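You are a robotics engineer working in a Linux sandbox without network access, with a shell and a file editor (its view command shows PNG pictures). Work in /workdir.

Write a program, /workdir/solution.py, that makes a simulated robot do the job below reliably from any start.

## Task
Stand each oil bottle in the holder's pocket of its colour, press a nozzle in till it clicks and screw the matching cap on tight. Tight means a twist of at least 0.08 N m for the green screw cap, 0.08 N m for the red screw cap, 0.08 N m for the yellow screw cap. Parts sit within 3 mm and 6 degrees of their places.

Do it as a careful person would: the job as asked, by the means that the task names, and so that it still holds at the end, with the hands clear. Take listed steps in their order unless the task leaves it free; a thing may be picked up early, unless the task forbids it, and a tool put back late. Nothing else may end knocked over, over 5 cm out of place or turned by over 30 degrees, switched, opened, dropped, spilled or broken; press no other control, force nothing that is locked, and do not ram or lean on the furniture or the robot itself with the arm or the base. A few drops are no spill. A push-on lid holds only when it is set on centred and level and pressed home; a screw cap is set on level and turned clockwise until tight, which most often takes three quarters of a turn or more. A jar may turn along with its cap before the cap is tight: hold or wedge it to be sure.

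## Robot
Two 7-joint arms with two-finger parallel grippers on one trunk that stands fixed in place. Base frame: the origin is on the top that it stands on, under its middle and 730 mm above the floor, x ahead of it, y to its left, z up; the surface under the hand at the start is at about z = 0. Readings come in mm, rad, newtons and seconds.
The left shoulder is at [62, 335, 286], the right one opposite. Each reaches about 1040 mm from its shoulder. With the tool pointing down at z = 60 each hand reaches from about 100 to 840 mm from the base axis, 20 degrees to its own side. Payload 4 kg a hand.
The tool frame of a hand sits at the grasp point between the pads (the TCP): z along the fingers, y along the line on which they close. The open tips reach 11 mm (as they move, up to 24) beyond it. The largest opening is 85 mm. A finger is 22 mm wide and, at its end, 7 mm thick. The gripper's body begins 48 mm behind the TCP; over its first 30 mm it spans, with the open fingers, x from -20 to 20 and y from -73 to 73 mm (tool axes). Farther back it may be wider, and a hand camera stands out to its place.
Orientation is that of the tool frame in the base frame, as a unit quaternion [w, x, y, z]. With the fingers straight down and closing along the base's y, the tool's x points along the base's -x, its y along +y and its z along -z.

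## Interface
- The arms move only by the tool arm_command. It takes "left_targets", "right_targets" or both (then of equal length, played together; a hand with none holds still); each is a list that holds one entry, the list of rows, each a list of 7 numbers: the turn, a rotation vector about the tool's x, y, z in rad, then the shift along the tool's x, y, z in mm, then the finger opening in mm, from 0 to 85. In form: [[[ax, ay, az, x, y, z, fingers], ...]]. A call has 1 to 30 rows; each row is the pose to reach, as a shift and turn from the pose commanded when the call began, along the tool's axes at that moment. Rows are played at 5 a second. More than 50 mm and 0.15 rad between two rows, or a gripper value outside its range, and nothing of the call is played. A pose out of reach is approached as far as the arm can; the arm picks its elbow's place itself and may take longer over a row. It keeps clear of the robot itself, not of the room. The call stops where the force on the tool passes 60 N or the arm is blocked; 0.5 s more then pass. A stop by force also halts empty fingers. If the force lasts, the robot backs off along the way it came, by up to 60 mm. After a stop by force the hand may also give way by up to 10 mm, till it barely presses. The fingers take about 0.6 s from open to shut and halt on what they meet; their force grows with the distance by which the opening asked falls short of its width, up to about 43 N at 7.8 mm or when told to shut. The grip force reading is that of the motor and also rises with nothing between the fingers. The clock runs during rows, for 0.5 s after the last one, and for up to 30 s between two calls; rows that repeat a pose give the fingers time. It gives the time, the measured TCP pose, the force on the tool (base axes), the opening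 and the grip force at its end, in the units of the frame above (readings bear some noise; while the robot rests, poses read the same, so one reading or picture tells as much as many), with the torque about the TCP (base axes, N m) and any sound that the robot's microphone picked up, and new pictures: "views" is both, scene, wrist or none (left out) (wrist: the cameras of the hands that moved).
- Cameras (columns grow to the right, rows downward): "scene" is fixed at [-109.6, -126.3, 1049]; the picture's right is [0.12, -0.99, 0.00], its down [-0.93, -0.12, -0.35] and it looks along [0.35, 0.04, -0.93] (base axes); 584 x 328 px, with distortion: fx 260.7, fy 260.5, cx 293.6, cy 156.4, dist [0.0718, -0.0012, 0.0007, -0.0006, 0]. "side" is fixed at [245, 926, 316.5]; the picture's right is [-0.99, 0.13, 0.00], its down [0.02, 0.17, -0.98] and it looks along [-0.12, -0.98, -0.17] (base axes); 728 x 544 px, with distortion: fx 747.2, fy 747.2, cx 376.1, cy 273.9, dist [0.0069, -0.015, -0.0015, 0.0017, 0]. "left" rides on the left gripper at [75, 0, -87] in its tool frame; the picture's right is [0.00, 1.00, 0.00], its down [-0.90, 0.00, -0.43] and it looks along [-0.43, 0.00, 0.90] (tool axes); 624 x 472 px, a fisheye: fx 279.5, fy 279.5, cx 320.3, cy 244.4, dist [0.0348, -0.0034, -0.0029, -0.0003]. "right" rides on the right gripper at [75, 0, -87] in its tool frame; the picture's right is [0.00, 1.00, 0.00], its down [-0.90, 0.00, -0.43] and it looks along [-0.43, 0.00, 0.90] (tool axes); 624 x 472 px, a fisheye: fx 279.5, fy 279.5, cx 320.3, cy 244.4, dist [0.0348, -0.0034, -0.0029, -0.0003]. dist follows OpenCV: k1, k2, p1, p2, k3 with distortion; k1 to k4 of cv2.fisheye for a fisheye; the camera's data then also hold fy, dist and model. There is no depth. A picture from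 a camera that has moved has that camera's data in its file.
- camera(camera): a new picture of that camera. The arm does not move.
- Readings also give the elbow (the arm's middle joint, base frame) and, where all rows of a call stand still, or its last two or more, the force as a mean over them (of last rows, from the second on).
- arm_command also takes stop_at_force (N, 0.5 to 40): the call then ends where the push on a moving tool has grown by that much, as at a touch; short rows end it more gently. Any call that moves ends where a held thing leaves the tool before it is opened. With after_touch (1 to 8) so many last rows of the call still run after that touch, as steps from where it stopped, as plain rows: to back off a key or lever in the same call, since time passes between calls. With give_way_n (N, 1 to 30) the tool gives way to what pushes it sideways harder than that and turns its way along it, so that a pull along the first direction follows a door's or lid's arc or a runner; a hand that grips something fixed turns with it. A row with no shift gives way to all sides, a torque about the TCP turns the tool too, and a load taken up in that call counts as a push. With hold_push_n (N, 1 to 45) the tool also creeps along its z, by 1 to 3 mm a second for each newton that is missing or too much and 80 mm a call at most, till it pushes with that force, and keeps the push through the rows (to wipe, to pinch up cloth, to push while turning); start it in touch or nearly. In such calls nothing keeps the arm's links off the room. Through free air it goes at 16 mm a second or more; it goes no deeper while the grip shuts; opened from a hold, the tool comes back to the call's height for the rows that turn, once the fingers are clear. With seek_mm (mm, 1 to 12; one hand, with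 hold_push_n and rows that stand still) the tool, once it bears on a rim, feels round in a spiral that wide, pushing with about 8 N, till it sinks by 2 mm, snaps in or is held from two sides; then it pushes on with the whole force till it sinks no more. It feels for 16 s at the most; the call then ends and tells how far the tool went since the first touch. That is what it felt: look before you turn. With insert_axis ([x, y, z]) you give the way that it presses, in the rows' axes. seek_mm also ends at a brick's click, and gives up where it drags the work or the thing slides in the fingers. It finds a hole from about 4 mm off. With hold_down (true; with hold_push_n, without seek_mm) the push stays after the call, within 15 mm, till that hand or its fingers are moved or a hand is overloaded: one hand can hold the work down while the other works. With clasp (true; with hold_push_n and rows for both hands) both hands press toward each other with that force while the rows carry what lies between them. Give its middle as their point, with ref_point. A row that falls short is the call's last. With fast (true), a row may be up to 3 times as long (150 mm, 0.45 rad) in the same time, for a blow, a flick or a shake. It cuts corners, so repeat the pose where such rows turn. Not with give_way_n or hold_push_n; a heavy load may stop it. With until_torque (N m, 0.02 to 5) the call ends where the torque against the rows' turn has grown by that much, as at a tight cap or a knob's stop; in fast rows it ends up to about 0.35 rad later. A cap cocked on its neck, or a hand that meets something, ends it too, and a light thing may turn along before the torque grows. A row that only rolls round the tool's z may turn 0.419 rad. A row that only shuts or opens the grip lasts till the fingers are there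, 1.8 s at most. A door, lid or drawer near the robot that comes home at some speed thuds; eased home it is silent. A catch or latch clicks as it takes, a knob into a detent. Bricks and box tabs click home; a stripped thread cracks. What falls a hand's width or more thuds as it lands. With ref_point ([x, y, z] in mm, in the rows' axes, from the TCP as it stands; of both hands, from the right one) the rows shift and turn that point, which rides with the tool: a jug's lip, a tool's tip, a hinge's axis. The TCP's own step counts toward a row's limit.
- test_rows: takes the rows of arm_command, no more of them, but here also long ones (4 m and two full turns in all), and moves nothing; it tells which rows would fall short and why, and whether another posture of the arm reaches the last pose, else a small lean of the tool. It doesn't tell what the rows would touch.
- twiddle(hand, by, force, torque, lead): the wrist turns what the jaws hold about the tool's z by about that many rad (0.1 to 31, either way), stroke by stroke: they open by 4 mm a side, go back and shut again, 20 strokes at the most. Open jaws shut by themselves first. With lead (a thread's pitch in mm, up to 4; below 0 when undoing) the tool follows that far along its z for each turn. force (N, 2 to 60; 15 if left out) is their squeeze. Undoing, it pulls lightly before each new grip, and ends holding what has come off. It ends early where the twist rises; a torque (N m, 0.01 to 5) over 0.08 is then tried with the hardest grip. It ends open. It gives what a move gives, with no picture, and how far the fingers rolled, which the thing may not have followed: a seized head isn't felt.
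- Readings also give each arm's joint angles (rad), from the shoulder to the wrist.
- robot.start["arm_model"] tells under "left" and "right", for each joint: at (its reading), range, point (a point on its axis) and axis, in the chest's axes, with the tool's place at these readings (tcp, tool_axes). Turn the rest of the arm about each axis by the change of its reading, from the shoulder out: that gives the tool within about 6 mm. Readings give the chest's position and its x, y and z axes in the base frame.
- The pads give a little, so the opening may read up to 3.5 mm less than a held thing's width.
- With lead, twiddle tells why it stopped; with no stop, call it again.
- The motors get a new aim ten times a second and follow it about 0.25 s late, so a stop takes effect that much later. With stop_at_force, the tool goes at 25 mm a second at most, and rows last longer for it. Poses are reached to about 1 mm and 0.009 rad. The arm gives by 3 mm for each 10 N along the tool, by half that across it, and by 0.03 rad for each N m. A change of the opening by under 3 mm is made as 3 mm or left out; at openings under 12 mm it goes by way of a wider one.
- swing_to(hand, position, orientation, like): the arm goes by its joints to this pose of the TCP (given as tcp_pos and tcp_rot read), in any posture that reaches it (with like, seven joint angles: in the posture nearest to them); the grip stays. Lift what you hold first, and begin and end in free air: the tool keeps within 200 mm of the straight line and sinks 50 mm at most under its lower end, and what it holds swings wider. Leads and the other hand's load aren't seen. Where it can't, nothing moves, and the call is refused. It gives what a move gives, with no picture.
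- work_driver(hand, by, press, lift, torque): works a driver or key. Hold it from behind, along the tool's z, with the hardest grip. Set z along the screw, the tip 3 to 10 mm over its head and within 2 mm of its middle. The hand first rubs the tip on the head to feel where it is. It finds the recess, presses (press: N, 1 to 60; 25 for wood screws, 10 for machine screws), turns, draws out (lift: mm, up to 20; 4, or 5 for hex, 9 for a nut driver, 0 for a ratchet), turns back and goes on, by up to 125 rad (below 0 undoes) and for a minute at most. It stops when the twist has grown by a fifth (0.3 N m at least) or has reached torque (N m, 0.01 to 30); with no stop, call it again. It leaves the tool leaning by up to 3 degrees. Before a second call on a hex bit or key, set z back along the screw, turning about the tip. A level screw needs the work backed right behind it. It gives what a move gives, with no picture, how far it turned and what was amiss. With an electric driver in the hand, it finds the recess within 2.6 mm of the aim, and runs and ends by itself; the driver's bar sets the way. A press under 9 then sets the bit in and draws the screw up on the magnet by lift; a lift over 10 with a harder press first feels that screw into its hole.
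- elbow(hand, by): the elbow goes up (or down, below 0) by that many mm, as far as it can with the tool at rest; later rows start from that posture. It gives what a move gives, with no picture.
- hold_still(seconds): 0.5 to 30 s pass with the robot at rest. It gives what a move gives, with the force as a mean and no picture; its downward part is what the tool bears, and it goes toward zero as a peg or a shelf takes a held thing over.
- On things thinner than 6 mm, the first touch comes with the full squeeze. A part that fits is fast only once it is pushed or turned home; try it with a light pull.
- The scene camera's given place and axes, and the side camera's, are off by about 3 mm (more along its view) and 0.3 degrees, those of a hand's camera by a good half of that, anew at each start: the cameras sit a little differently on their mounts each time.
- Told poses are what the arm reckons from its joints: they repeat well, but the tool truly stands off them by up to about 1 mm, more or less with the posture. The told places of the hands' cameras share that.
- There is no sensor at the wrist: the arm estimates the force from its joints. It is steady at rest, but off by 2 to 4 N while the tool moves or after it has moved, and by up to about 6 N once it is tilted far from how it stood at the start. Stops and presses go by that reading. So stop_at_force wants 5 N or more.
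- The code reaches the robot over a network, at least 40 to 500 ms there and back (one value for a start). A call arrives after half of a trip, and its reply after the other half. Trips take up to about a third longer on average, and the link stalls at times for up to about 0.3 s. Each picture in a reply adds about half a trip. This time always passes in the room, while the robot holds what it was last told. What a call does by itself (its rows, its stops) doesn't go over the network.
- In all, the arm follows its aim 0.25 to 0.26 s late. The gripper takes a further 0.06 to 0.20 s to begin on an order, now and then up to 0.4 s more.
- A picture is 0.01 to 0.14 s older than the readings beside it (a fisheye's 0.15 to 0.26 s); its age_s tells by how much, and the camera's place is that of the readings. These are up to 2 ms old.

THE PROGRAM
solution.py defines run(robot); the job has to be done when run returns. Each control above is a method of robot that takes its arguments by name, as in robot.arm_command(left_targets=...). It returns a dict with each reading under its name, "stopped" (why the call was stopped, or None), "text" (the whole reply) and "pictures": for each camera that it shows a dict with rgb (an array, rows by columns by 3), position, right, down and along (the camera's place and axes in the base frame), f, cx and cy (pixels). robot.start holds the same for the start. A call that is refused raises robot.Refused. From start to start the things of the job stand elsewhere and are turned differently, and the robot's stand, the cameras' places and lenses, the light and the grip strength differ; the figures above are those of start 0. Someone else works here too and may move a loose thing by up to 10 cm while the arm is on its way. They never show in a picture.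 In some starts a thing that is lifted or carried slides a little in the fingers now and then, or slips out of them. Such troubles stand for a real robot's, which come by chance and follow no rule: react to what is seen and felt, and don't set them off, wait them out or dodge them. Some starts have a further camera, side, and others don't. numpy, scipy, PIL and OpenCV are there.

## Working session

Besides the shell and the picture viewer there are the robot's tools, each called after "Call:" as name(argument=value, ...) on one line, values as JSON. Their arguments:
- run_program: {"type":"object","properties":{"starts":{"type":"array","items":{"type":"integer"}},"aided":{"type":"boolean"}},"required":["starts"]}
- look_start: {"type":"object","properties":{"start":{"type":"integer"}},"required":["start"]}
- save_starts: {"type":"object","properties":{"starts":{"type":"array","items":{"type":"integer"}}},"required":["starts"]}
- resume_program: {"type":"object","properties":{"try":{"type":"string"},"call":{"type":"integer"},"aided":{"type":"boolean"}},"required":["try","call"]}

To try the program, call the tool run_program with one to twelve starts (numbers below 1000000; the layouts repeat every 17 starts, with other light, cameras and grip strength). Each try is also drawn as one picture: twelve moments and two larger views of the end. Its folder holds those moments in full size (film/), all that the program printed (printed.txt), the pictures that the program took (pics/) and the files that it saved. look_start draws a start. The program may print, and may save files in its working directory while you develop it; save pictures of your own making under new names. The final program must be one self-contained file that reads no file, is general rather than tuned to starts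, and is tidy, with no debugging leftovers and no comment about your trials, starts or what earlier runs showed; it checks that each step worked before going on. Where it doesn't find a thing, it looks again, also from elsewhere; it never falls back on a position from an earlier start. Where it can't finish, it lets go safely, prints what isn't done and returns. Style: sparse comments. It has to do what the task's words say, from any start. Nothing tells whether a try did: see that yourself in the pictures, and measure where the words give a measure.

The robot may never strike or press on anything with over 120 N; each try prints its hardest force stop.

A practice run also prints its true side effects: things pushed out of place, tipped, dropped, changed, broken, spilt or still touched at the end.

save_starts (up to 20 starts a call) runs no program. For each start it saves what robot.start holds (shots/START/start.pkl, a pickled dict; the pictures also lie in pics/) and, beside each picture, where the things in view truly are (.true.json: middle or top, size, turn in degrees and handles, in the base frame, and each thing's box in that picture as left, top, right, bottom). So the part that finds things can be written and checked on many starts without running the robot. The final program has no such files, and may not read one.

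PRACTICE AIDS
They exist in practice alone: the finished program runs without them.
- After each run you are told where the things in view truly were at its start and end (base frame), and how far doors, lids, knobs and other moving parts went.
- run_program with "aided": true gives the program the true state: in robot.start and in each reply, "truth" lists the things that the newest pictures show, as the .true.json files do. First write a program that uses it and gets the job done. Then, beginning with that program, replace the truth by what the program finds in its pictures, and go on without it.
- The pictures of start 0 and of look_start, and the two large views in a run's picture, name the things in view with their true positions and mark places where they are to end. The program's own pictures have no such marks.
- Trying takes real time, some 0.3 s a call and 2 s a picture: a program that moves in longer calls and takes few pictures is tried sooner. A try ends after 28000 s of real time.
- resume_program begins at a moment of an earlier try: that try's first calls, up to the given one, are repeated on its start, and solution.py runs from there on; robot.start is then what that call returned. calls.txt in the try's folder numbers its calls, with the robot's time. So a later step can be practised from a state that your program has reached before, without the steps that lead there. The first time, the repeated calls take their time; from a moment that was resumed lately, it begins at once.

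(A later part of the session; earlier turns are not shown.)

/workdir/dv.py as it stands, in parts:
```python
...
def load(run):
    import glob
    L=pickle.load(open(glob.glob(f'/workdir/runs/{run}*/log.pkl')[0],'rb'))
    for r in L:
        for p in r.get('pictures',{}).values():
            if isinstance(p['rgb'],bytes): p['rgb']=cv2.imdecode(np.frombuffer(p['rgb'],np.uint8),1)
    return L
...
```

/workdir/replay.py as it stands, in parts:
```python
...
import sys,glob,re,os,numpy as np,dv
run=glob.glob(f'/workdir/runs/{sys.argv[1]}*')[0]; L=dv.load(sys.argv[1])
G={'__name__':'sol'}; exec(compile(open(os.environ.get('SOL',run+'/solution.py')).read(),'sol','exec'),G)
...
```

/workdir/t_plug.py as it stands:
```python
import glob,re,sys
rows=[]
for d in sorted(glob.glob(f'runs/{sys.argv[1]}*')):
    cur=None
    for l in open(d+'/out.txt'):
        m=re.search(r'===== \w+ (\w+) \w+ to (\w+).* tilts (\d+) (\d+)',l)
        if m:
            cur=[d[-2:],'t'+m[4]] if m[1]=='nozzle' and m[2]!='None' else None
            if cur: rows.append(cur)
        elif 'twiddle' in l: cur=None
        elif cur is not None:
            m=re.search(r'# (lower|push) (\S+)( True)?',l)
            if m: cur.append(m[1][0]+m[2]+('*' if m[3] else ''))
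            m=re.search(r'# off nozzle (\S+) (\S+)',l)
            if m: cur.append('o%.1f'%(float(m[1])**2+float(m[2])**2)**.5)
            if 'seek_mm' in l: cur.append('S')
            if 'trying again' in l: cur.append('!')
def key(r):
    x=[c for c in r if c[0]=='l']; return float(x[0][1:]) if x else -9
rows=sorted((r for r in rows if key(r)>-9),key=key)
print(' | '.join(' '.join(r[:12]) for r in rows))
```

```bash
cd /workdir; python3 t_plug.py 026 | tr '|' '\n' | tail -12 | cut -c1-150; cat > t_seq.py <<'E'
# usage: t_seq.py run first last : calls with truth of the nozzle/cap nearest to the tool
import sys,glob,pickle,re,numpy as np
d=glob.glob(f'/workdir/runs/{sys.argv[1]}*')[0]; L=pickle.load(open(d+'/log.pkl','rb')); n=0
kind=sys.argv[4] if len(sys.argv)>4 else 'nozzle'
for l in open(d+'/out.txt'):
    m=re.match(r'  \.\[(\d+)\] \S+ (\S+) (\S+) .*?p(\[.*?\]) (tilt\d+) F(\[.*?\]) (\S+) (.{0,12})',l)
    if m: n=int(m[1])
    if int(sys.argv[2])<=n<=int(sys.argv[3]):
        if m:
            p=np.array(eval(m[4])); ts=[t for t in L[n].get('truth') or [] if t['name'].endswith(kind)]
            t=min(ts,key=lambda t:np.linalg.norm(t['centre']-p),default=None)
            bs=[b for b in L[n].get('truth') or [] if b['name'].endswith('bottle')]
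            b=min(bs,key=lambda b:np.linalg.norm((b['centre']-p)[:2]),default=None)
            print(n,m[2][:3],m[4].replace(' ',''),m[5],m[6].replace(' ',''),m[7],'S' if 'stopped' in l else '','snap' if 'snap' in l else '','|',t and ([int(c) for c in t['centre']],t['tilt']),b and ([int(c) for c in b['centre'][:2]],b['tilt']))
        else: print(l.rstrip()[:130])
E
grep -n "=====\|not yet" runs/026_start118/out.txt | head -9; grep -n "=====\|not yet" runs/026_start102/out.txt | head -12
```

```text
 12 t70 o1.0 l5.8 p6.8* l-0.7 p1.3 
 16 t80 o2.2 l5.8 p3.9 l2.2 p3.9* 
 14 t70 o1.4 l5.9 p2.9 l3.2 p5.1* 
 15 t70 o1.4 l6.1 p6.3* l-1.2 p0.8 
 20 t70 o1.4 l6.3 p3.6 l3.0 p4.5* 
 02 t70 o1.4 l6.5 l7.9 l7.7 l7.5 l6.2 p3.6 l2.4 p3.9* 
 03 t70 o1.4 l6.5 l6.7 l6.4 l6.3 p5.6* l-1.0 p0.4 
 12 t40 o1.0 l6.7 l6.0 p6.1* l-0.4 p0.9 
 15 t80 o1.4 l6.7 l7.6 l6.3 p6.8* l8.0 l-0.1 ! l-0.1 p1.6 
 13 t80 o2.0 l6.9 l6.8 l6.9 l7.0 l6.3 p6.2* l-1.2 p0.9 
 18 t80 o0.0 l7.1 l7.1 l7.3 l7.0 l7.5 l7.0 l7.3 l7.1 l7.2 
 02 t70 o1.4 l8.3 l8.4 l8.4 l8.2 l8.4 l8.3 l8.2 l7.9 l7.5
26:  # ===== green cap left to None tilts 18 18
32:  # ===== green bottle right to white holder tilts 0 0
52:  # ===== red bottle right to white holder tilts 0 0
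68:  # ===== yellow bottle right to white holder tilts 10 10
84:  # ===== white nozzle left to green bottle tilts 20 70
134:  # ===== white nozzle left to red bottle tilts 20 70
182:  # ===== white nozzle right to yellow bottle tilts 16 80
279:the nozzle on the yellow bottle is not yet home; trying again
307:the nozzle on the yellow bottle is not yet home; trying again
30:  # ===== green bottle right to white holder tilts 10 10
46:  # ===== red bottle right to white holder tilts 10 10
63:  # ===== yellow bottle right to white holder tilts 10 10
79:  # ===== white nozzle left to green bottle tilts 20 70
178:the nozzle on the green bottle is not yet home; trying again
206:the nozzle on the green bottle is not yet home; trying again
234:the nozzle on the green bottle is not yet home; trying again
262:the nozzle on the green bottle is not yet home; trying again
290:the nozzle on the green bottle is not yet home; trying again
318:the nozzle on the green bottle is not yet home; trying again
346:the nozzle on the green bottle is not yet home; trying again
374:the nozzle on the green bottle is not yet home; trying again
```

```bash
cd /workdir && sed -n 182,184p runs/026_start118/out.txt | cut -c1-60; python3 t_seq.py 026_start118 184 305 | cut -c1-120
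```

```text
  # ===== white nozzle right to yellow bottle tilts 16 80
  .[183] t404.9 swing_to left  p[393.1, 298.2, 287.9] tilt0 
  .[184] t409.5 swing_to left  p[295.0, 530.4, 406.2] tilt0 
184 swi [295.0,530.4,406.2] tilt0 [0.2,-2.9,-2.0] w10.8/0.0   | ([261, 165, 132], 0) ([261, 165], 0)
185 swi [426.2,-214.2,303.5] tilt24 [1.2,-1.7,2.9] w40.5/0.1   | ([260, 79, 132], 0) ([259, -4], 0)
186 swi [164.9,123.7,213.7] tilt16 [1.6,-0.5,1.9] w40.5/0.2   | ([261, 165, 132], 0) ([261, 165], 0)
189 arm [165.2,123.5,83.5] tilt16 [1.4,0.3,1.3] w36.3/0.1   | ([178, 101, 9], 90) ([261, 165], 0)
  # close white nozzle 0.87 1.0 [0.3 0.1 0. ] [0.5 0.3 0. ]
192 arm [166.5,123.1,83.3] tilt16 [1.2,0.7,1.5] w36.3/0.2   | ([178, 101, 9], 90) ([261, 165], 0)
193 arm [176.3,112.4,30.0] tilt16 [0.6,-0.2,0.5] w36.3/0.0   | ([178, 101, 9], 90) ([260, 79], 0)
194 arm [176.1,112.6,30.3] tilt16 [0.7,-0.2,0.5] w17.6/16.5   | ([178, 101, 9], 90) ([260, 79], 0)
  # width 17.6 18.0
195 arm [175.7,112.7,45.4] tilt16 [0.1,0.2,1.1] w17.6/16.5   | ([178, 101, 24], 90) ([260, 79], 0)
196 arm [239.3,6.9,165.6] tilt80 [0.6,-0.2,3.1] w17.6/16.1   | ([259, -4, 153], 0) ([259, -4], 0)
  # off nozzle 0.0 0.0
  # hand white nozzle - TRUE [1.9 0.2 0.9] tilt 0 (expected 0)
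197 arm [240.1,7.0,150.2] tilt80 [0.6,0.0,3.0] w17.6/17.1 S  | ([259, -4, 138], 0) ([259, -4], 0)
198 arm [240.5,7.1,150.1] tilt80 [0.3,-0.2,3.4] w17.6/16.7 S  | ([260, -4, 138], 0) ([259, -4], 0)
  # lower 7.1
199 arm [241.3,6.7,154.2] tilt80 [0.3,-0.8,0.7] w17.6/16.4   | ([261, -4, 142], 0) ([261, -5], 0)
200 arm [241.6,6.6,150.1] tilt80 [0.6,-1.0,2.2] w17.6/16.8 S  | ([261, -5, 138], 1) ([261, -5], 0)
201 arm [241.6,6.6,150.1] tilt80 [0.6,-0.6,3.2] w17.6/16.6 S  | ([261, -5, 138], 1) ([261, -5], 0)
  # lower 7.1
202 arm [236.9,6.6,153.4] tilt80 [-1.0,-0.2,1.4] w17.6/16.9   | ([256, -4, 141], 0) ([258, -4], 2)
203 arm [238.0,6.8,150.5] tilt80 [-0.7,-0.7,1.8] w17.6/16.8 S  | ([257, -4, 138], 0) ([259, -4], 2)
204 arm [237.5,7.1,150.3] tilt80 [-0.7,0.2,2.9] w17.6/17.3 S  | ([257, -4, 138], 1) ([258, -4], 2)
  # lower 7.3
205 arm [240.1,8.7,153.7] tilt80 [0.0,0.7,2.1] w17.6/16.3   | ([260, -3, 142], 1) ([260, -4], 1)
206 arm [241.3,7.8,150.2] tilt80 [0.5,0.0,2.2] w17.6/16.3 S  | ([261, -3, 138], 1) ([260, -4], 1)
207 arm [240.5,7.6,150.0] tilt80 [1.1,0.3,2.4] w17.6/16.6 S  | ([260, -4, 138], 1) ([260, -4], 0)
  # lower 7.0
208 arm [238.3,6.1,154.6] tilt80 [1.2,0.0,1.1] w17.6/16.8   | ([258, -5, 142], 0) ([259, -5], 1)
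209 arm [239.1,5.7,150.5] tilt80 [1.0,0.6,2.9] w17.6/16.9 S  | ([259, -5, 138], 1) ([259, -6], 1)
210 arm [238.0,5.9,150.5] tilt80 [1.3,-0.8,3.9] w17.6/16.9 S  | ([258, -5, 138], 1) ([259, -5], 1)
  # lower 7.5
211 arm [239.4,8.3,154.8] tilt80 [1.1,-0.7,1.9] w17.6/17.1   | ([259, -3, 142], 1) ([260, -4], 1)
212 arm [239.4,7.9,150.2] tilt80 [0.8,-1.4,2.5] w17.6/16.6 S  | ([259, -4, 138], 1) ([259, -4], 0)
213 arm [239.4,8.3,150.0] tilt80 [0.8,0.0,1.6] w17.6/17.2 S  | ([259, -3, 138], 2) ([259, -4], 0)
  # lower 7.0
214 arm [240.6,4.9,154.4] tilt80 [1.3,0.9,0.6] w17.6/16.7   | ([260, -6, 142], 2) ([260, -6], 1)
215 arm [240.9,4.9,150.2] tilt80 [0.7,0.3,2.5] w17.6/16.3 S  | ([260, -6, 138], 2) ([261, -6], 1)
216 arm [240.8,5.4,150.3] tilt80 [1.2,-0.5,3.1] w17.6/16.5 S  | ([260, -6, 138], 2) ([260, -6], 0)
  # lower 7.3
217 arm [241.0,9.6,154.3] tilt80 [-0.2,-1.5,1.1] w17.6/17.1   | ([260, -2, 142], 2) ([261, -4], 1)
218 arm [241.3,9.5,150.5] tilt80 [0.5,-0.9,2.0] w17.6/16.5 S  | ([261, -2, 139], 3) ([261, -4], 1)
219 arm [241.0,9.9,150.1] tilt80 [0.8,-1.2,1.1] w17.6/16.9 S  | ([261, -2, 138], 3) ([261, -4], 1)
  # lower 7.1
220 arm [239.1,11.3,154.3] tilt80 [1.3,-1.0,1.1] w17.6/16.4   | ([259, 0, 142], 2) ([259, -3], 2)
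221 arm [239.4,10.8,150.6] tilt80 [1.4,-1.7,1.3] w17.6/16.4 S  | ([259, -1, 139], 5) ([260, -4], 2)
222 arm [238.6,10.8,150.2] tilt80 [0.9,-0.9,3.3] w17.6/16.8 S  | ([258, -1, 138], 6) ([259, -4], 2)
  # lower 7.2
223 arm [243.4,8.7,154.4] tilt80 [0.5,-0.6,1.5] w17.6/16.9   | ([263, -2, 142], 6) ([262, -5], 2)
224 arm [243.8,8.7,150.3] tilt80 [0.6,-0.9,2.9] w17.6/16.5 S  | ([264, -3, 139], 6) ([262, -5], 3)
225 arm [243.7,8.4,150.3] tilt80 [-0.6,-1.1,4.2] w17.6/16.1 S  | ([263, -3, 138], 6) ([262, -5], 3)
  # lower 7.3
226 arm [239.3,7.3,153.8] tilt80 [0.9,-1.1,2.0] w17.6/16.7   | ([259, -4, 142], 6) ([259, -5], 1)
227 arm [239.6,8.0,150.2] tilt80 [0.8,-1.1,3.5] w17.6/16.8 S  | ([259, -3, 138], 6) ([260, -5], 0)
228 arm [239.7,7.3,150.0] tilt80 [1.0,0.2,3.9] w17.6/16.6 S  | ([259, -4, 138], 6) ([260, -5], 0)
  # lower 7.0
229 arm [239.5,7.4,150.0] tilt80 [1.3,0.6,3.8] w17.6/43.5   | ([259, -4, 138], 6) ([260, -5], 0)
230 arm [239.4,7.6,149.8] tilt80 [0.9,0.8,7.8] w17.6/42.5   | ([259, -4, 138], 6) ([260, -5], 0)
231 arm [239.4,7.8,149.7] tilt80 [0.5,0.3,11.9] w17.6/42.5   | ([259, -4, 138], 6) ([260, -5], 0)
232 arm [239.5,7.9,149.3] tilt81 [0.0,0.1,15.8] w17.6/43.1   | ([259, -4, 138], 6) ([260, -5], 0)
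233 arm [239.4,7.8,149.0] tilt81 [-0.9,1.8,20.3] w17.6/42.9   | ([259, -4, 138], 7) ([260, -5], 0)
234 arm [239.2,7.1,147.9] tilt81 [-1.2,1.3,23.5] w17.6/43.1   | ([259, -4, 137], 7) ([260, -5], 0)
235 arm [240.3,7.3,147.3] tilt81 [-0.5,0.7,27.4] w17.6/42.4   | ([260, -4, 136], 7) ([261, -5], 1)
236 arm [239.2,8.0,145.8] tilt81 [-0.7,2.7,28.9] w17.6/43.4   | ([259, -4, 135], 13) ([261, -5], 1)
237 arm [239.3,7.6,146.7] tilt80 [2.6,0.3,3.7] w17.6/42.6   | ([259, -4, 135], 12) ([261, -5], 1)
  # push 4.2 False
238 arm [239.1,7.9,145.4] tilt80 [1.9,0.3,2.9] w30.4/0.1   | ([257, -4, 135], 13) ([259, -5], 0)
239 arm [191.6,34.8,155.6] tilt80 [0.9,-0.1,3.2] w30.4/0.0   | ([257, -4, 135], 13) ([259, -5], 0)
242 arm [191.9,34.5,267.5] tilt79 [0.5,-0.6,3.2] w30.4/0.0   | ([257, -4, 135], 13) ([259, -5], 0)
243 swi [259.4,-4.0,225.8] tilt0 [1.6,-0.2,0.6] w30.4/0.0   | ([257, -4, 135], 13) ([259, -5], 0)
244 arm [259.3,-4.1,224.9] tilt0 [1.6,-0.1,0.7] w45.1/0.0   | ([257, -4, 135], 13) ([259, -5], 0)
247 arm [259.2,-4.3,225.1] tilt0 [1.4,-0.6,0.5] w11.2/0.1   | ([257, -4, 135], 13) ([259, -5], 0)
248 arm [259.8,-3.5,189.1] tilt0 [-0.4,-1.6,0.2] w11.2/0.1   | ([257, -4, 135], 13) ([259, -5], 0)
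249 arm [260.3,-3.5,171.6] tilt0 [0.7,-0.9,1.0] w11.2/0.1 S  | ([257, -4, 135], 14) ([259, -5], 0)
250 arm [260.4,-3.4,171.7] tilt0 [1.2,-0.6,1.6] w11.2/0.0 S  | ([257, -4, 135], 14) ([259, -5], 0)
  # lower 10.4
251 arm [259.9,-4.9,196.9] tilt0 [0.1,-0.4,0.0] w11.2/0.1   | ([257, -4, 135], 14) ([259, -5], 0)
252 swi [259.9,-4.4,225.5] tilt0 [0.8,0.3,0.2] w11.2/0.1   | ([257, -4, 135], 14) ([259, -5], 0)
253 arm [259.9,-4.3,225.2] tilt0 [0.8,0.2,0.2] w45.1/0.2   | ([257, -4, 135], 14) ([259, -5], 0)
256 arm [259.9,-4.3,225.1] tilt0 [0.9,0.1,0.3] w45.1/0.0   | ([257, -4, 135], 14) ([259, -5], 0)
257 arm [258.9,-5.4,187.0] tilt0 [2.1,0.2,2.4] w45.1/0.0   | ([257, -4, 135], 14) ([259, -5], 0)
258 arm [258.5,-5.2,155.4] tilt0 [1.2,-0.4,1.4] w45.1/0.0   | ([257, -4, 135], 14) ([259, -5], 0)
  # lower -0.1
259 arm [258.6,-5.0,155.7] tilt0 [0.3,-1.0,1.2] w45.1/0.0   | ([257, -4, 135], 14) ([259, -5], 0)
260 arm [258.7,-5.0,155.7] tilt0 [0.5,-0.9,1.2] w18.5/43.5   | ([258, -3, 135], 13) ([260, -5], 1)
261 arm [258.7,-5.0,155.7] tilt0 [0.3,-0.8,1.1] w38.1/0.0   | ([257, -4, 135], 14) ([259, -5], 0)
  # pinch 18.5
262 arm [258.8,-5.6,155.4] tilt0 [0.7,-0.5,1.1] w38.1/0.0   | ([257, -4, 135], 14) ([259, -5], 0)
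263 arm [258.8,-5.7,155.3] tilt0 [0.7,-0.7,1.4] w18.5/42.4   | ([258, -6, 135], 13) ([260, -6], 1)
264 arm [258.9,-6.0,155.3] tilt0 [0.9,-0.5,1.0] w38.1/0.1   | ([257, -4, 135], 13) ([259, -5], 0)
  # pinch 18.5
265 arm [258.7,-5.6,155.5] tilt0 [-0.2,0.1,1.1] w38.1/0.1   | ([257, -4, 135], 13) ([259, -5], 0)
266 arm [258.9,-5.8,155.5] tilt0 [0.1,-0.1,1.4] w18.7/42.8   | ([260, -4, 135], 12) ([261, -5], 1)
267 arm [258.7,-5.7,155.5] tilt0 [-0.3,-0.9,1.3] w38.5/0.2   | ([257, -3, 135], 13) ([259, -5], 0)
  # pinch 18.7
the nozzle on the yellow bottle is not yet home; trying again
268 arm [258.8,-6.1,203.0] tilt0 [0.6,0.6,0.6] w38.5/0.1   | ([257, -3, 135], 13) ([259, -5], 0)
269 swi [258.5,-6.1,225.3] tilt0 [1.4,-1.2,0.9] w38.5/0.0   | ([257, -3, 135], 13) ([259, -5], 0)
270 arm [258.5,-6.1,225.2] tilt0 [1.4,-1.2,0.8] w45.1/0.0   | ([257, -3, 135], 13) ([259, -5], 0)
273 arm [258.5,-6.1,225.2] tilt0 [1.4,-1.3,0.8] w11.2/0.1   | ([257, -3, 135], 13) ([259, -5], 0)
274 arm [259.0,-5.4,189.2] tilt0 [0.9,-1.0,0.5] w11.2/0.0   | ([257, -3, 135], 13) ([259, -5], 0)
275 arm [258.8,-5.1,171.5] tilt0 [1.0,-1.0,2.2] w11.7/0.0 S  | ([257, -3, 135], 13) ([259, -5], 0)
276 arm [259.1,-4.5,171.5] tilt0 [1.7,0.6,2.0] w11.2/0.0 S  | ([257, -3, 135], 13) ([259, -5], 0)
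  # lower 10.2
277 arm [258.5,-6.4,196.8] tilt0 [0.6,0.2,0.4] w11.7/0.0   | ([257, -3, 135], 13) ([259, -5], 0)
278 swi [258.4,-5.6,225.5] tilt0 [0.9,0.8,0.9] w11.2/0.0   | ([257, -3, 135], 13) ([259, -5], 0)
279 arm [258.5,-5.8,225.2] tilt0 [0.9,0.9,1.0] w45.1/0.0   | ([257, -3, 135], 13) ([259, -5], 0)
282 arm [258.5,-5.8,225.1] tilt0 [0.9,0.8,1.0] w45.1/0.1   | ([257, -3, 135], 13) ([259, -5], 0)
283 arm [258.9,-5.5,187.3] tilt0 [0.8,0.6,1.6] w45.1/0.0   | ([257, -3, 135], 13) ([259, -5], 0)
284 arm [259.3,-5.2,155.3] tilt0 [0.1,0.5,0.4] w45.1/0.1   | ([257, -3, 135], 13) ([259, -5], 0)
  # lower -0.2
285 arm [258.5,-4.8,155.8] tilt0 [0.8,-0.3,1.3] w45.1/0.1   | ([257, -3, 135], 13) ([259, -5], 0)
286 arm [258.5,-4.9,155.7] tilt0 [1.0,-0.4,1.4] w18.5/42.7   | ([258, -3, 135], 13) ([260, -5], 0)
287 arm [258.5,-4.9,155.6] tilt0 [0.8,-0.3,1.4] w38.1/0.1   | ([257, -3, 135], 13) ([259, -5], 0)
  # pinch 18.5
288 arm [258.5,-5.1,155.5] tilt0 [1.0,0.8,0.3] w38.1/0.1   | ([257, -3, 135], 13) ([259, -5], 0)
289 arm [258.9,-4.9,155.7] tilt0 [1.4,0.8,0.8] w18.5/42.5   | ([258, -5, 135], 13) ([260, -6], 1)
290 arm [258.9,-5.0,155.6] tilt0 [1.4,0.9,0.4] w38.1/0.1   | ([257, -3, 135], 13) ([259, -5], 0)
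  # pinch 18.5
291 arm [259.3,-4.7,155.7] tilt0 [0.9,0.5,0.0] w38.1/0.1   | ([257, -3, 135], 13) ([259, -5], 0)
292 arm [258.7,-4.6,155.5] tilt0 [1.5,0.2,0.4] w18.7/43.1   | ([259, -4, 135], 12) ([260, -5], 1)
293 arm [258.8,-4.6,155.6] tilt0 [1.2,1.2,1.1] w38.5/0.1   | ([257, -3, 135], 13) ([259, -4], 0)
  # pinch 18.7
the nozzle on the yellow bottle is not yet home; trying again
294 arm [259.2,-5.5,202.9] tilt0 [1.1,0.0,1.3] w38.5/0.2   | ([257, -3, 135], 13) ([259, -4], 0)
295 swi [258.5,-5.3,225.5] tilt0 [-0.1,-0.4,1.5] w38.5/0.1   | ([257, -3, 135], 13) ([259, -4], 0)
296 arm [258.6,-5.2,225.2] tilt0 [-0.1,-0.5,1.6] w45.1/0.0   | ([257, -3, 135], 13) ([259, -4], 0)
299 arm [258.6,-5.2,225.2] tilt0 [-0.2,-0.4,1.5] w11.2/0.0   | ([257, -3, 135], 13) ([259, -4], 0)
300 arm [258.6,-5.6,188.6] tilt0 [0.1,-0.4,1.1] w11.2/0.1   | ([257, -3, 135], 13) ([259, -4], 0)
301 arm [259.1,-4.1,171.8] tilt0 [0.3,-1.1,2.3] w11.2/0.1 S  | ([257, -3, 135], 13) ([259, -4], 0)
302 arm [259.0,-4.5,171.8] tilt0 [0.2,-1.0,2.1] w11.2/0.1 S  | ([257, -3, 135], 13) ([259, -5], 0)
  # lower 10.5
303 arm [258.4,-5.8,196.8] tilt0 [1.2,-0.1,1.1] w11.2/0.1   | ([257, -3, 135], 13) ([259, -4], 0)
304 swi [258.5,-5.7,225.6] tilt0 [1.3,1.1,1.5] w11.2/0.1   | ([257, -3, 135], 13) ([259, -4], 0)
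305 arm [258.4,-5.6,225.3] tilt0 [1.3,1.2,1.5] w45.1/0.0   | ([257, -3, 135], 13) ([259, -4], 0)
```

```bash
cd /workdir && sed -i "s/for c in b\['centre'\]\[:2\]\]/for c in b['centre']]/" t_seq.py && python3 t_seq.py 026_start118 196 210 | cut -c1-120 | grep -v "#"; echo; python3 t_seq.py 026_start102 88 160 | cut -c1-120 | sed -n '1,200p' | awk '/off nozzle/{f=1} f' | head -64
```

```text
196 arm [239.3,6.9,165.6] tilt80 [0.6,-0.2,3.1] w17.6/16.1   | ([259, -4, 153], 0) ([259, -4, 67], 0)
197 arm [240.1,7.0,150.2] tilt80 [0.6,0.0,3.0] w17.6/17.1 S  | ([259, -4, 138], 0) ([259, -4, 67], 0)
198 arm [240.5,7.1,150.1] tilt80 [0.3,-0.2,3.4] w17.6/16.7 S  | ([260, -4, 138], 0) ([259, -4, 67], 0)
199 arm [241.3,6.7,154.2] tilt80 [0.3,-0.8,0.7] w17.6/16.4   | ([261, -4, 142], 0) ([261, -5, 71], 0)
200 arm [241.6,6.6,150.1] tilt80 [0.6,-1.0,2.2] w17.6/16.8 S  | ([261, -5, 138], 1) ([261, -5, 67], 0)
201 arm [241.6,6.6,150.1] tilt80 [0.6,-0.6,3.2] w17.6/16.6 S  | ([261, -5, 138], 1) ([261, -5, 67], 0)
202 arm [236.9,6.6,153.4] tilt80 [-1.0,-0.2,1.4] w17.6/16.9   | ([256, -4, 141], 0) ([258, -4, 70], 2)
203 arm [238.0,6.8,150.5] tilt80 [-0.7,-0.7,1.8] w17.6/16.8 S  | ([257, -4, 138], 0) ([259, -4, 67], 2)
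204 arm [237.5,7.1,150.3] tilt80 [-0.7,0.2,2.9] w17.6/17.3 S  | ([257, -4, 138], 1) ([258, -4, 67], 2)
205 arm [240.1,8.7,153.7] tilt80 [0.0,0.7,2.1] w17.6/16.3   | ([260, -3, 142], 1) ([260, -4, 71], 1)
206 arm [241.3,7.8,150.2] tilt80 [0.5,0.0,2.2] w17.6/16.3 S  | ([261, -3, 138], 1) ([260, -4, 67], 1)
207 arm [240.5,7.6,150.0] tilt80 [1.1,0.3,2.4] w17.6/16.6 S  | ([260, -4, 138], 1) ([260, -4, 67], 0)
208 arm [238.3,6.1,154.6] tilt80 [1.2,0.0,1.1] w17.6/16.8   | ([258, -5, 142], 0) ([259, -5, 71], 1)
209 arm [239.1,5.7,150.5] tilt80 [1.0,0.6,2.9] w17.6/16.9 S  | ([259, -5, 138], 1) ([259, -6, 67], 1)
210 arm [238.0,5.9,150.5] tilt80 [1.3,-0.8,3.9] w17.6/16.9 S  | ([258, -5, 138], 1) ([259, -5, 67], 1)

  # off nozzle -1.0 -1.0
  # hand white nozzle - TRUE [-1.8 -0.5  2.5] tilt 2 (expected 0)
97 arm [221.5,129.1,155.1] tilt70 [1.0,-0.6,0.7] w17.2/19.9 S  | ([208, 114, 138], 2) ([209, 115, 67], 0)
98 arm [221.9,129.3,154.9] tilt70 [0.6,-0.5,0.4] w17.2/20.1 S  | ([208, 114, 138], 2) ([209, 115, 67], 0)
  # lower 8.3
99 arm [224.7,129.2,158.8] tilt70 [-0.5,-0.6,-2.3] w17.2/19.3   | ([211, 115, 142], 2) ([211, 115, 71], 1)
100 arm [223.9,129.4,154.8] tilt70 [-0.2,-0.5,-1.0] w17.2/19.6 S  | ([210, 115, 138], 2) ([211, 115, 67], 0)
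101 arm [223.9,129.0,155.0] tilt70 [0.5,-0.4,-0.6] w17.2/19.6 S  | ([210, 114, 138], 2) ([211, 115, 67], 1)
  # lower 8.4
102 arm [220.9,128.7,158.8] tilt70 [1.1,-0.8,-2.4] w17.2/19.1   | ([207, 114, 142], 2) ([209, 114, 71], 1)
103 arm [220.8,129.5,155.0] tilt70 [1.0,-0.7,-1.4] w17.2/19.8 S  | ([207, 115, 138], 2) ([209, 115, 67], 1)
104 arm [220.7,129.8,155.0] tilt70 [0.6,-0.3,-0.1] w17.2/20.4 S  | ([207, 115, 138], 2) ([209, 116, 67], 1)
  # lower 8.4
105 arm [224.0,131.0,158.2] tilt70 [-0.3,-0.8,-1.9] w17.2/19.4   | ([210, 116, 142], 2) ([211, 116, 70], 1)
106 arm [223.0,130.4,154.8] tilt70 [0.3,-0.6,-1.2] w17.2/19.9 S  | ([209, 116, 138], 2) ([210, 116, 67], 0)
107 arm [223.6,130.1,154.8] tilt70 [0.3,-0.9,0.7] w17.2/19.9 S  | ([210, 115, 138], 2) ([211, 116, 67], 0)
  # lower 8.2
108 arm [221.5,127.9,158.7] tilt70 [1.1,-0.1,-1.5] w17.2/20.1   | ([208, 113, 142], 2) ([209, 114, 71], 1)
109 arm [221.1,127.7,155.1] tilt70 [0.8,-0.7,-0.4] w17.2/19.6 S  | ([208, 113, 138], 2) ([209, 114, 67], 1)
110 arm [221.1,128.1,155.0] tilt70 [0.4,-0.2,1.2] w17.2/19.4 S  | ([208, 113, 138], 2) ([209, 114, 67], 1)
  # lower 8.4
111 arm [221.9,131.4,159.4] tilt70 [0.0,-1.5,-1.2] w17.2/19.7   | ([208, 117, 142], 2) ([209, 116, 71], 1)
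112 arm [221.5,130.7,155.1] tilt70 [0.3,-0.8,0.5] w17.2/19.6 S  | ([208, 116, 138], 2) ([209, 116, 67], 0)
113 arm [221.4,130.3,154.9] tilt70 [-0.3,0.0,0.2] w17.2/19.7 S  | ([208, 115, 138], 2) ([209, 116, 67], 1)
  # lower 8.3
114 arm [223.8,127.9,159.4] tilt70 [-1.2,-0.1,-0.5] w17.2/20.0   | ([210, 113, 142], 2) ([210, 114, 71], 1)
115 arm [223.5,128.5,155.3] tilt70 [0.0,0.2,-1.2] w17.2/19.6 S  | ([210, 114, 139], 2) ([210, 115, 68], 1)
116 arm [223.6,128.5,154.8] tilt70 [-0.2,0.4,-0.9] w17.2/19.6 S  | ([210, 114, 138], 2) ([211, 115, 68], 1)
  # lower 8.2
117 arm [226.1,130.7,158.8] tilt70 [-0.9,-0.3,-1.2] w17.2/18.9   | ([212, 116, 142], 2) ([211, 116, 71], 1)
118 arm [225.0,130.2,154.7] tilt70 [-0.4,0.5,-0.1] w17.2/20.0 S  | ([211, 115, 138], 2) ([211, 116, 67], 1)
119 arm [225.7,130.9,154.5] tilt70 [-0.7,0.5,-1.0] w17.2/19.6 S  | ([212, 116, 138], 3) ([211, 116, 67], 1)
  # lower 7.9
120 arm [224.9,132.7,158.6] tilt70 [0.2,0.0,-1.0] w17.2/19.7   | ([211, 118, 142], 3) ([210, 116, 71], 2)
121 arm [223.8,132.0,154.7] tilt70 [0.6,-0.4,0.9] w17.2/19.5 S  | ([210, 117, 138], 3) ([210, 116, 67], 1)
122 arm [224.0,132.2,154.1] tilt70 [0.5,-0.5,-1.2] w17.2/19.5 S  | ([210, 117, 138], 5) ([210, 116, 67], 1)
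  # lower 7.5
123 arm [226.9,129.3,158.4] tilt70 [-0.2,0.2,-1.2] w17.2/20.1   | ([213, 114, 142], 5) ([211, 114, 71], 1)
124 arm [226.4,129.8,154.2] tilt70 [0.5,0.2,1.2] w17.2/19.1 S  | ([212, 114, 138], 6) ([211, 114, 67], 1)
125 arm [226.3,129.4,154.1] tilt70 [0.8,0.0,0.5] w17.2/19.2 S  | ([212, 114, 138], 6) ([211, 114, 67], 1)
  # lower 7.5
126 arm [224.6,132.5,158.2] tilt70 [0.5,-0.3,-1.3] w17.2/19.2   | ([210, 117, 142], 6) ([210, 116, 71], 1)
127 arm [224.2,132.1,154.3] tilt70 [-0.2,0.2,-1.1] w17.2/19.6 S  | ([210, 117, 138], 6) ([210, 116, 67], 0)
128 arm [224.6,132.6,154.3] tilt70 [-0.2,-0.1,0.1] w17.2/18.6 S  | ([210, 117, 138], 7) ([210, 116, 67], 1)
  # lower 7.7
129 arm [224.7,132.6,154.4] tilt70 [-0.2,-0.2,0.5] w17.2/41.0   | ([211, 117, 138], 6) ([210, 116, 67], 1)
130 arm [224.5,132.3,154.3] tilt70 [0.3,-0.8,5.6] w17.2/40.9   | ([210, 117, 138], 7) ([210, 116, 67], 0)
131 arm [224.8,132.4,153.8] tilt71 [0.9,-1.5,11.4] w17.2/40.6   | ([211, 117, 138], 7) ([210, 116, 67], 0)
132 arm [224.5,132.5,152.9] tilt71 [1.2,-1.8,15.9] w17.2/40.6   | ([210, 117, 137], 7) ([210, 116, 67], 1)
133 arm [225.0,132.6,152.3] tilt71 [1.6,-2.0,18.8] w17.2/40.8   | ([211, 117, 136], 8) ([210, 116, 67], 1)
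134 arm [224.1,132.5,151.6] tilt71 [2.0,0.7,23.7] w17.2/40.7   | ([209, 117, 136], 9) ([209, 116, 67], 1)
135 arm [224.1,133.4,150.6] tilt72 [3.0,0.8,27.7] w17.2/40.8   | ([209, 117, 135], 13) ([209, 116, 67], 1)
136 arm [223.9,133.2,151.1] tilt70 [0.9,-1.0,3.7] w17.2/40.8   | ([209, 117, 135], 13) ([209, 116, 67], 1)
  # push 3.8 False
137 arm [224.0,133.1,151.0] tilt70 [0.3,-0.6,-0.1] w30.4/0.0   | ([212, 117, 135], 14) ([210, 116, 67], 0)
138 arm [260.4,170.9,169.5] tilt70 [-0.6,-1.4,-0.4] w30.4/0.0   | ([212, 117, 135], 14) ([210, 116, 67], 0)
141 arm [259.8,170.6,207.3] tilt69 [1.1,0.0,-1.3] w30.4/0.1   | ([212, 117, 135], 14) ([210, 116, 67], 0)
142 swi [210.2,163.2,216.4] tilt34 [1.0,0.1,-1.8] w30.4/0.0   | ([212, 117, 135], 14) ([210, 116, 67], 0)
143 swi [210.3,146.7,207.4] tilt16 [1.2,0.7,-0.5] w30.4/0.0   | ([212, 117, 135], 14) ([210, 116, 67], 0)
144 swi [208.8,117.0,225.6] tilt0 [0.3,1.2,0.2] w30.4/0.1   | ([212, 117, 135], 14) ([210, 116, 67], 0)
145 arm [209.1,116.6,225.5] tilt0 [0.4,1.0,0.5] w45.6/0.1   | ([212, 117, 135], 14) ([210, 116, 67], 0)
148 arm [209.1,116.6,225.4] tilt0 [0.3,0.8,0.6] w10.4/0.0   | ([212, 117, 135], 14) ([210, 116, 67], 0)
149 arm [209.4,116.5,189.0] tilt0 [1.1,0.2,1.3] w10.4/0.0   | ([212, 117, 135], 14) ([210, 116, 67], 0)
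150 arm [209.9,116.0,171.3] tilt0 [-0.6,0.7,1.9] w10.4/0.1 S  | ([212, 117, 135], 14) ([210, 115, 67], 0)
```

```bash
cd /workdir
cat > t_hop.py <<'E'
import sys,glob,pickle,re,numpy as np
for d in sorted(sum((glob.glob(f'/workdir/runs/{a}*') for a in sys.argv[1:]),[])):
    try: L=pickle.load(open(d+'/log.pkl','rb'))
    except Exception: continue
    lines=open(d+'/out.txt').read().split('\n'); n=0; cur=None
    for l in lines:
        m=re.match(r'  \.\[(\d+)\] \S+ (\S+) (\S+)',l)
        if m: n=int(m[1]); hand=m[3]
        if l.startswith('  # off nozzle'):
            off=[float(x) for x in l.split()[-2:]]; cur=dict(n=n,hand=hand,off=off,lv=[],lift=[],df=[],f0=L[n][hand+'_force'][2]); last=n
        elif cur and l.startswith('  # lower'):
            cur['lv'].append(float(l.split()[-1]))
            if len(cur['lv'])>1:
                r=L[last+1]; p=np.array(r[hand+'_tcp_pos'])
                b=min((b for b in r['truth'] if b['name'].endswith('bottle')),key=lambda b:np.linalg.norm((b['centre']-p)[:2]))
                cur['lift'].append(int(b['centre'][2]-67)); cur['df'].append(round(r[hand+'_force'][2]-cur['f0'],1))
            last=n
        elif cur and (l.startswith('  # push') or 'again' in l):
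            if len(cur['lv'])>1: print(d[-12:].replace('_start',' '),cur['off'],cur['lv'],'lift',''.join(map(str,cur['lift'])),cur['df'][:4],l.strip()[:22])
            cur=None
E
python3 t_hop.py 020 024 026
```

```text
/020 59 [0.0, 0.0] [6.4, 6.5, 7.0, 6.8, 6.9, 6.8, 6.6, 6.4] lift 4344444 [-0.6, -1.5, -1.8, -0.6] # push 2.5 False
/020 80 [-1.0, 0.0] [6.4, 7.6, 6.4, 6.8, 6.7, 6.8, 7.3, 5.8] lift 0000000 [-2.1, -0.4, -0.3, -0.4] # push 6.0 True
/020 82 [0.0, 1.0] [7.0, 7.0, 6.8, 7.1, 6.7, 6.9, 6.1] lift 344545 [1.0, 0.4, 0.2, 0.7] # push 7.0 True
/020 84 [1.0, 1.0] [7.8, 7.5, 8.0, 8.0, 7.8, 7.8, 5.8] lift 444445 [-1.6, -0.8, -3.0, -1.0] # push 7.1 True
/020 89 [94.0, -327.0] [-0.0, 0.1] lift -8 [-1.4] the red bottle slipped
/024 59 [-1.0, 0.0] [6.9, 6.9, 8.0, 8.3, 7.0, 8.2, 6.8, 6.2] lift 0000000 [1.0, 0.4, 1.2, -0.6] # push 0.9 False
/024 59 [-3.0, 0.0] [9.1, 7.1, 6.8, 7.1, 7.1, 7.6, 7.1, 7.5] lift 0344444 [-1.9, -2.7, -1.8, -2.2] # push 6.4 True
/024 97 [160.0, 42.0] [0.5, -0.4, 0.3] lift -80 [0.6, -0.8] the yellow bottle slip
/024 97 [-1.0, 0.0] [6.5, 5.9] lift 4 [-2.2] # push 3.3 False
/024 98 [-1.0, 1.0] [6.8, 6.0] lift 4 [-0.1] # push 6.4 True
026 102 [-1.0, -1.0] [8.3, 8.4, 8.4, 8.2, 8.4, 8.3, 8.2, 7.9, 7.5, 7.5, 7.7] lift 4434444444 [-2.8, -2.9, -2.4, -2.0] # push 3.8 False
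026 102 [-1.0, 1.0] [6.5, 7.9, 7.7, 7.5, 6.2] lift 0000 [-1.2, 0.1, 0.2, -0.4] # push 3.6 False
026 103 [-1.0, 1.0] [6.5, 6.7, 6.4, 6.3] lift 444 [-2.3, -2.7, -1.2] # push 5.6 True
026 112 [0.0, 1.0] [6.7, 6.0] lift 5 [-2.1] # push 6.1 True
026 113 [-2.0, 0.0] [6.9, 6.8, 6.9, 7.0, 6.3] lift 4443 [-1.3, -1.7, -1.3, -1.8] # push 6.2 True
026 114 [161.0, 42.0] [-0.3, -0.5, 2.4] lift -80 [0.2, -0.6] the yellow bottle slip
026 115 [1.0, 1.0] [6.7, 7.6, 6.3] lift 00 [0.1, -0.3] # push 6.8 True
026 118 [0.0, 0.0] [7.1, 7.1, 7.3, 7.0, 7.5, 7.0, 7.3, 7.1, 7.2, 7.3, 7.0] lift 4344444454 [-2.4, -1.7, -1.0, -2.0] # push 4.2 False
```

```bash
cd /workdir && cat exp_press.py; n=$(grep -n "push 0.9 False" runs/024_start59/out.txt | cut -d: -f1); k=$(sed -n "$((n-1))p" runs/024_start59/out.txt | sed 's/.*\.\[\([0-9]*\)\].*/\1/'); echo $k; python3 t_seq.py 024_start59 $((k-12)) $((k+3)) | cut -c1-125; grep -B3 -A1 "off nozzle -1.0 0.0" runs/024_start59/out.txt | grep "#" | head; grep -n "heard" runs/026_start115/out.txt | cut -c1-30; grep -c "" runs/026_start118/calls.txt; grep -c test_rows runs/026_start118/calls.txt; sed -n 196,206p runs/026_start118/calls.txt; grep "\.\[19[78]\]" runs/026_start118/out.txt | cut -c1-40; grep "\.\[98\]\|\.\[148\]" runs/026_start102/out.txt | cut -c1-40
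```

```text
def run(robot):
    job = Job(robot); body = job.body
    np.set_printoptions(suppress=True, precision=1)
    hand = min(HANDS, key=lambda h: body.tool(h)[2, 3])
    xy = body.tool(hand)[:2, 3]
    def tr(tag):
        print(tag, body.tool(hand)[:3, 3], body.force(hand), body.width(hand), body.sounds, [(t['centre'], t['tilt']) for t in body.reading.get('truth') or [] if length(np.subtract(t['centre'][:2], xy)) < 15])
    global dbg_call
    dbg_call = lambda *a: None
    body.call('camera', camera=hand)
    body.jaws(hand, 11); tr('jaws')
    end = pose(np.append(xy, 8 + NOZZLE_HOME + 18 + tip_reach(11)), body.aim[hand][:3, :3])
    body.go(hand, moved(end, 25 * Z))
    print('left', job.lower(hand, end, 7.0)); tr('touch')
    for k in range(18):
        ok = body.play(hand, [moved(body.aim[hand], -2.2 * Z)] * 3); tr(k)
        if not ok or body.force(hand)[2] > 52: break
    body.go(hand, moved(end, 30 * Z), step=10); tr('end')
283
271 arm [220.9,35.5,151.2] tilt80 [-0.9,-2.7,3.9] w17.7/17.7 S  | ([208, 48, 140], 1) ([209, 45, 67], 0)
  # lower 8.2
272 arm [223.6,31.7,155.1] tilt80 [-0.2,-1.0,2.2] w17.7/17.1   | ([211, 44, 144], 1) ([209, 45, 67], 0)
273 arm [223.5,31.7,149.8] tilt80 [0.3,-1.6,3.4] w17.7/17.2 S  | ([210, 44, 138], 1) ([210, 45, 67], 1)
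  # lower 6.8
274 arm [221.1,33.6,154.1] tilt80 [-0.7,-3.6,0.7] w17.7/17.2   | ([208, 46, 143], 1) ([211, 44, 67], 0)
275 arm [221.4,33.4,149.2] tilt80 [0.6,-1.9,2.3] w17.7/17.4 S  | ([209, 46, 140], 1) ([211, 44, 67], 0)
  # lower 6.2
276 arm [221.5,33.4,149.2] tilt80 [0.6,-2.0,2.2] w17.7/35.9   | ([209, 46, 140], 1) ([211, 44, 67], 0)
277 arm [221.3,33.4,149.0] tilt80 [1.5,-3.3,7.1] w17.7/35.2   | ([208, 46, 140], 1) ([211, 44, 67], 0)
278 arm [221.5,33.3,148.9] tilt81 [0.9,-4.7,11.1] w17.7/36.1   | ([209, 46, 139], 1) ([211, 44, 67], 0)
279 arm [220.9,33.4,148.7] tilt81 [0.6,-4.4,16.9] w17.7/36.0   | ([208, 46, 139], 2) ([210, 44, 67], 0)
280 arm [221.1,33.4,148.7] tilt81 [0.7,-4.4,21.8] w17.7/35.6   | ([208, 46, 139], 2) ([210, 44, 67], 0)
281 arm [220.8,33.5,148.6] tilt82 [0.7,-6.1,26.0] w17.7/35.8   | ([208, 46, 139], 2) ([210, 45, 67], 1)
282 arm [221.7,33.3,148.3] tilt82 [0.0,-6.4,30.3] w17.7/35.8   | ([209, 46, 139], 3) ([210, 45, 67], 0)
283 arm [221.5,33.7,149.0] tilt80 [-1.0,-2.4,5.0] w17.7/35.3   | ([209, 46, 139], 1) ([211, 45, 67], 0)
  # push 0.9 False
284 arm [222.2,33.2,165.4] tilt80 [-1.9,-3.5,2.2] w17.7/36.4   | ([209, 46, 156], 1) ([211, 45, 67], 0)
285 arm [300.7,163.7,81.2] tilt10 [-0.2,-1.5,1.8] w17.7/36.2   | ([310, 162, 63], 89) ([210, 130, 67], 0)
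286 arm [310.0,161.2,36.2] tilt10 [-1.3,-2.7,3.2] w17.7/35.7   | ([319, 159, 18], 89) ([210, 130, 67], 0)
  # lower -1.0
  # width 17.7 18.0
  # off nozzle -1.0 0.0
  # hand white nozzle - TRUE [ 0.7 -0.2  0.1] tilt 0 (expected 0)
137:  .[154] t346.5 arm_comman
176:  .[188] t408.6 arm_comman
277:  .[288] t582.7 arm_comman
608
30
196 399.8 s arm_command
197 404.9 s swing_to
198 409.5 s swing_to
199 412.6 s swing_to
200 415.4 s swing_to
201 416.8 s hold_still
202 417.1 s camera
203 418.4 s test_rows
204 420.6 s arm_command
205 422.0 s hold_still
206 422.3 s camera
  .[197] t438.5 arm_command right {'stop
  .[198] t440.0 arm_command right {'stop
  .[98] t228.2 arm_command left {'stop_a
  .[148] t300.5 arm_command left  p[209.
```

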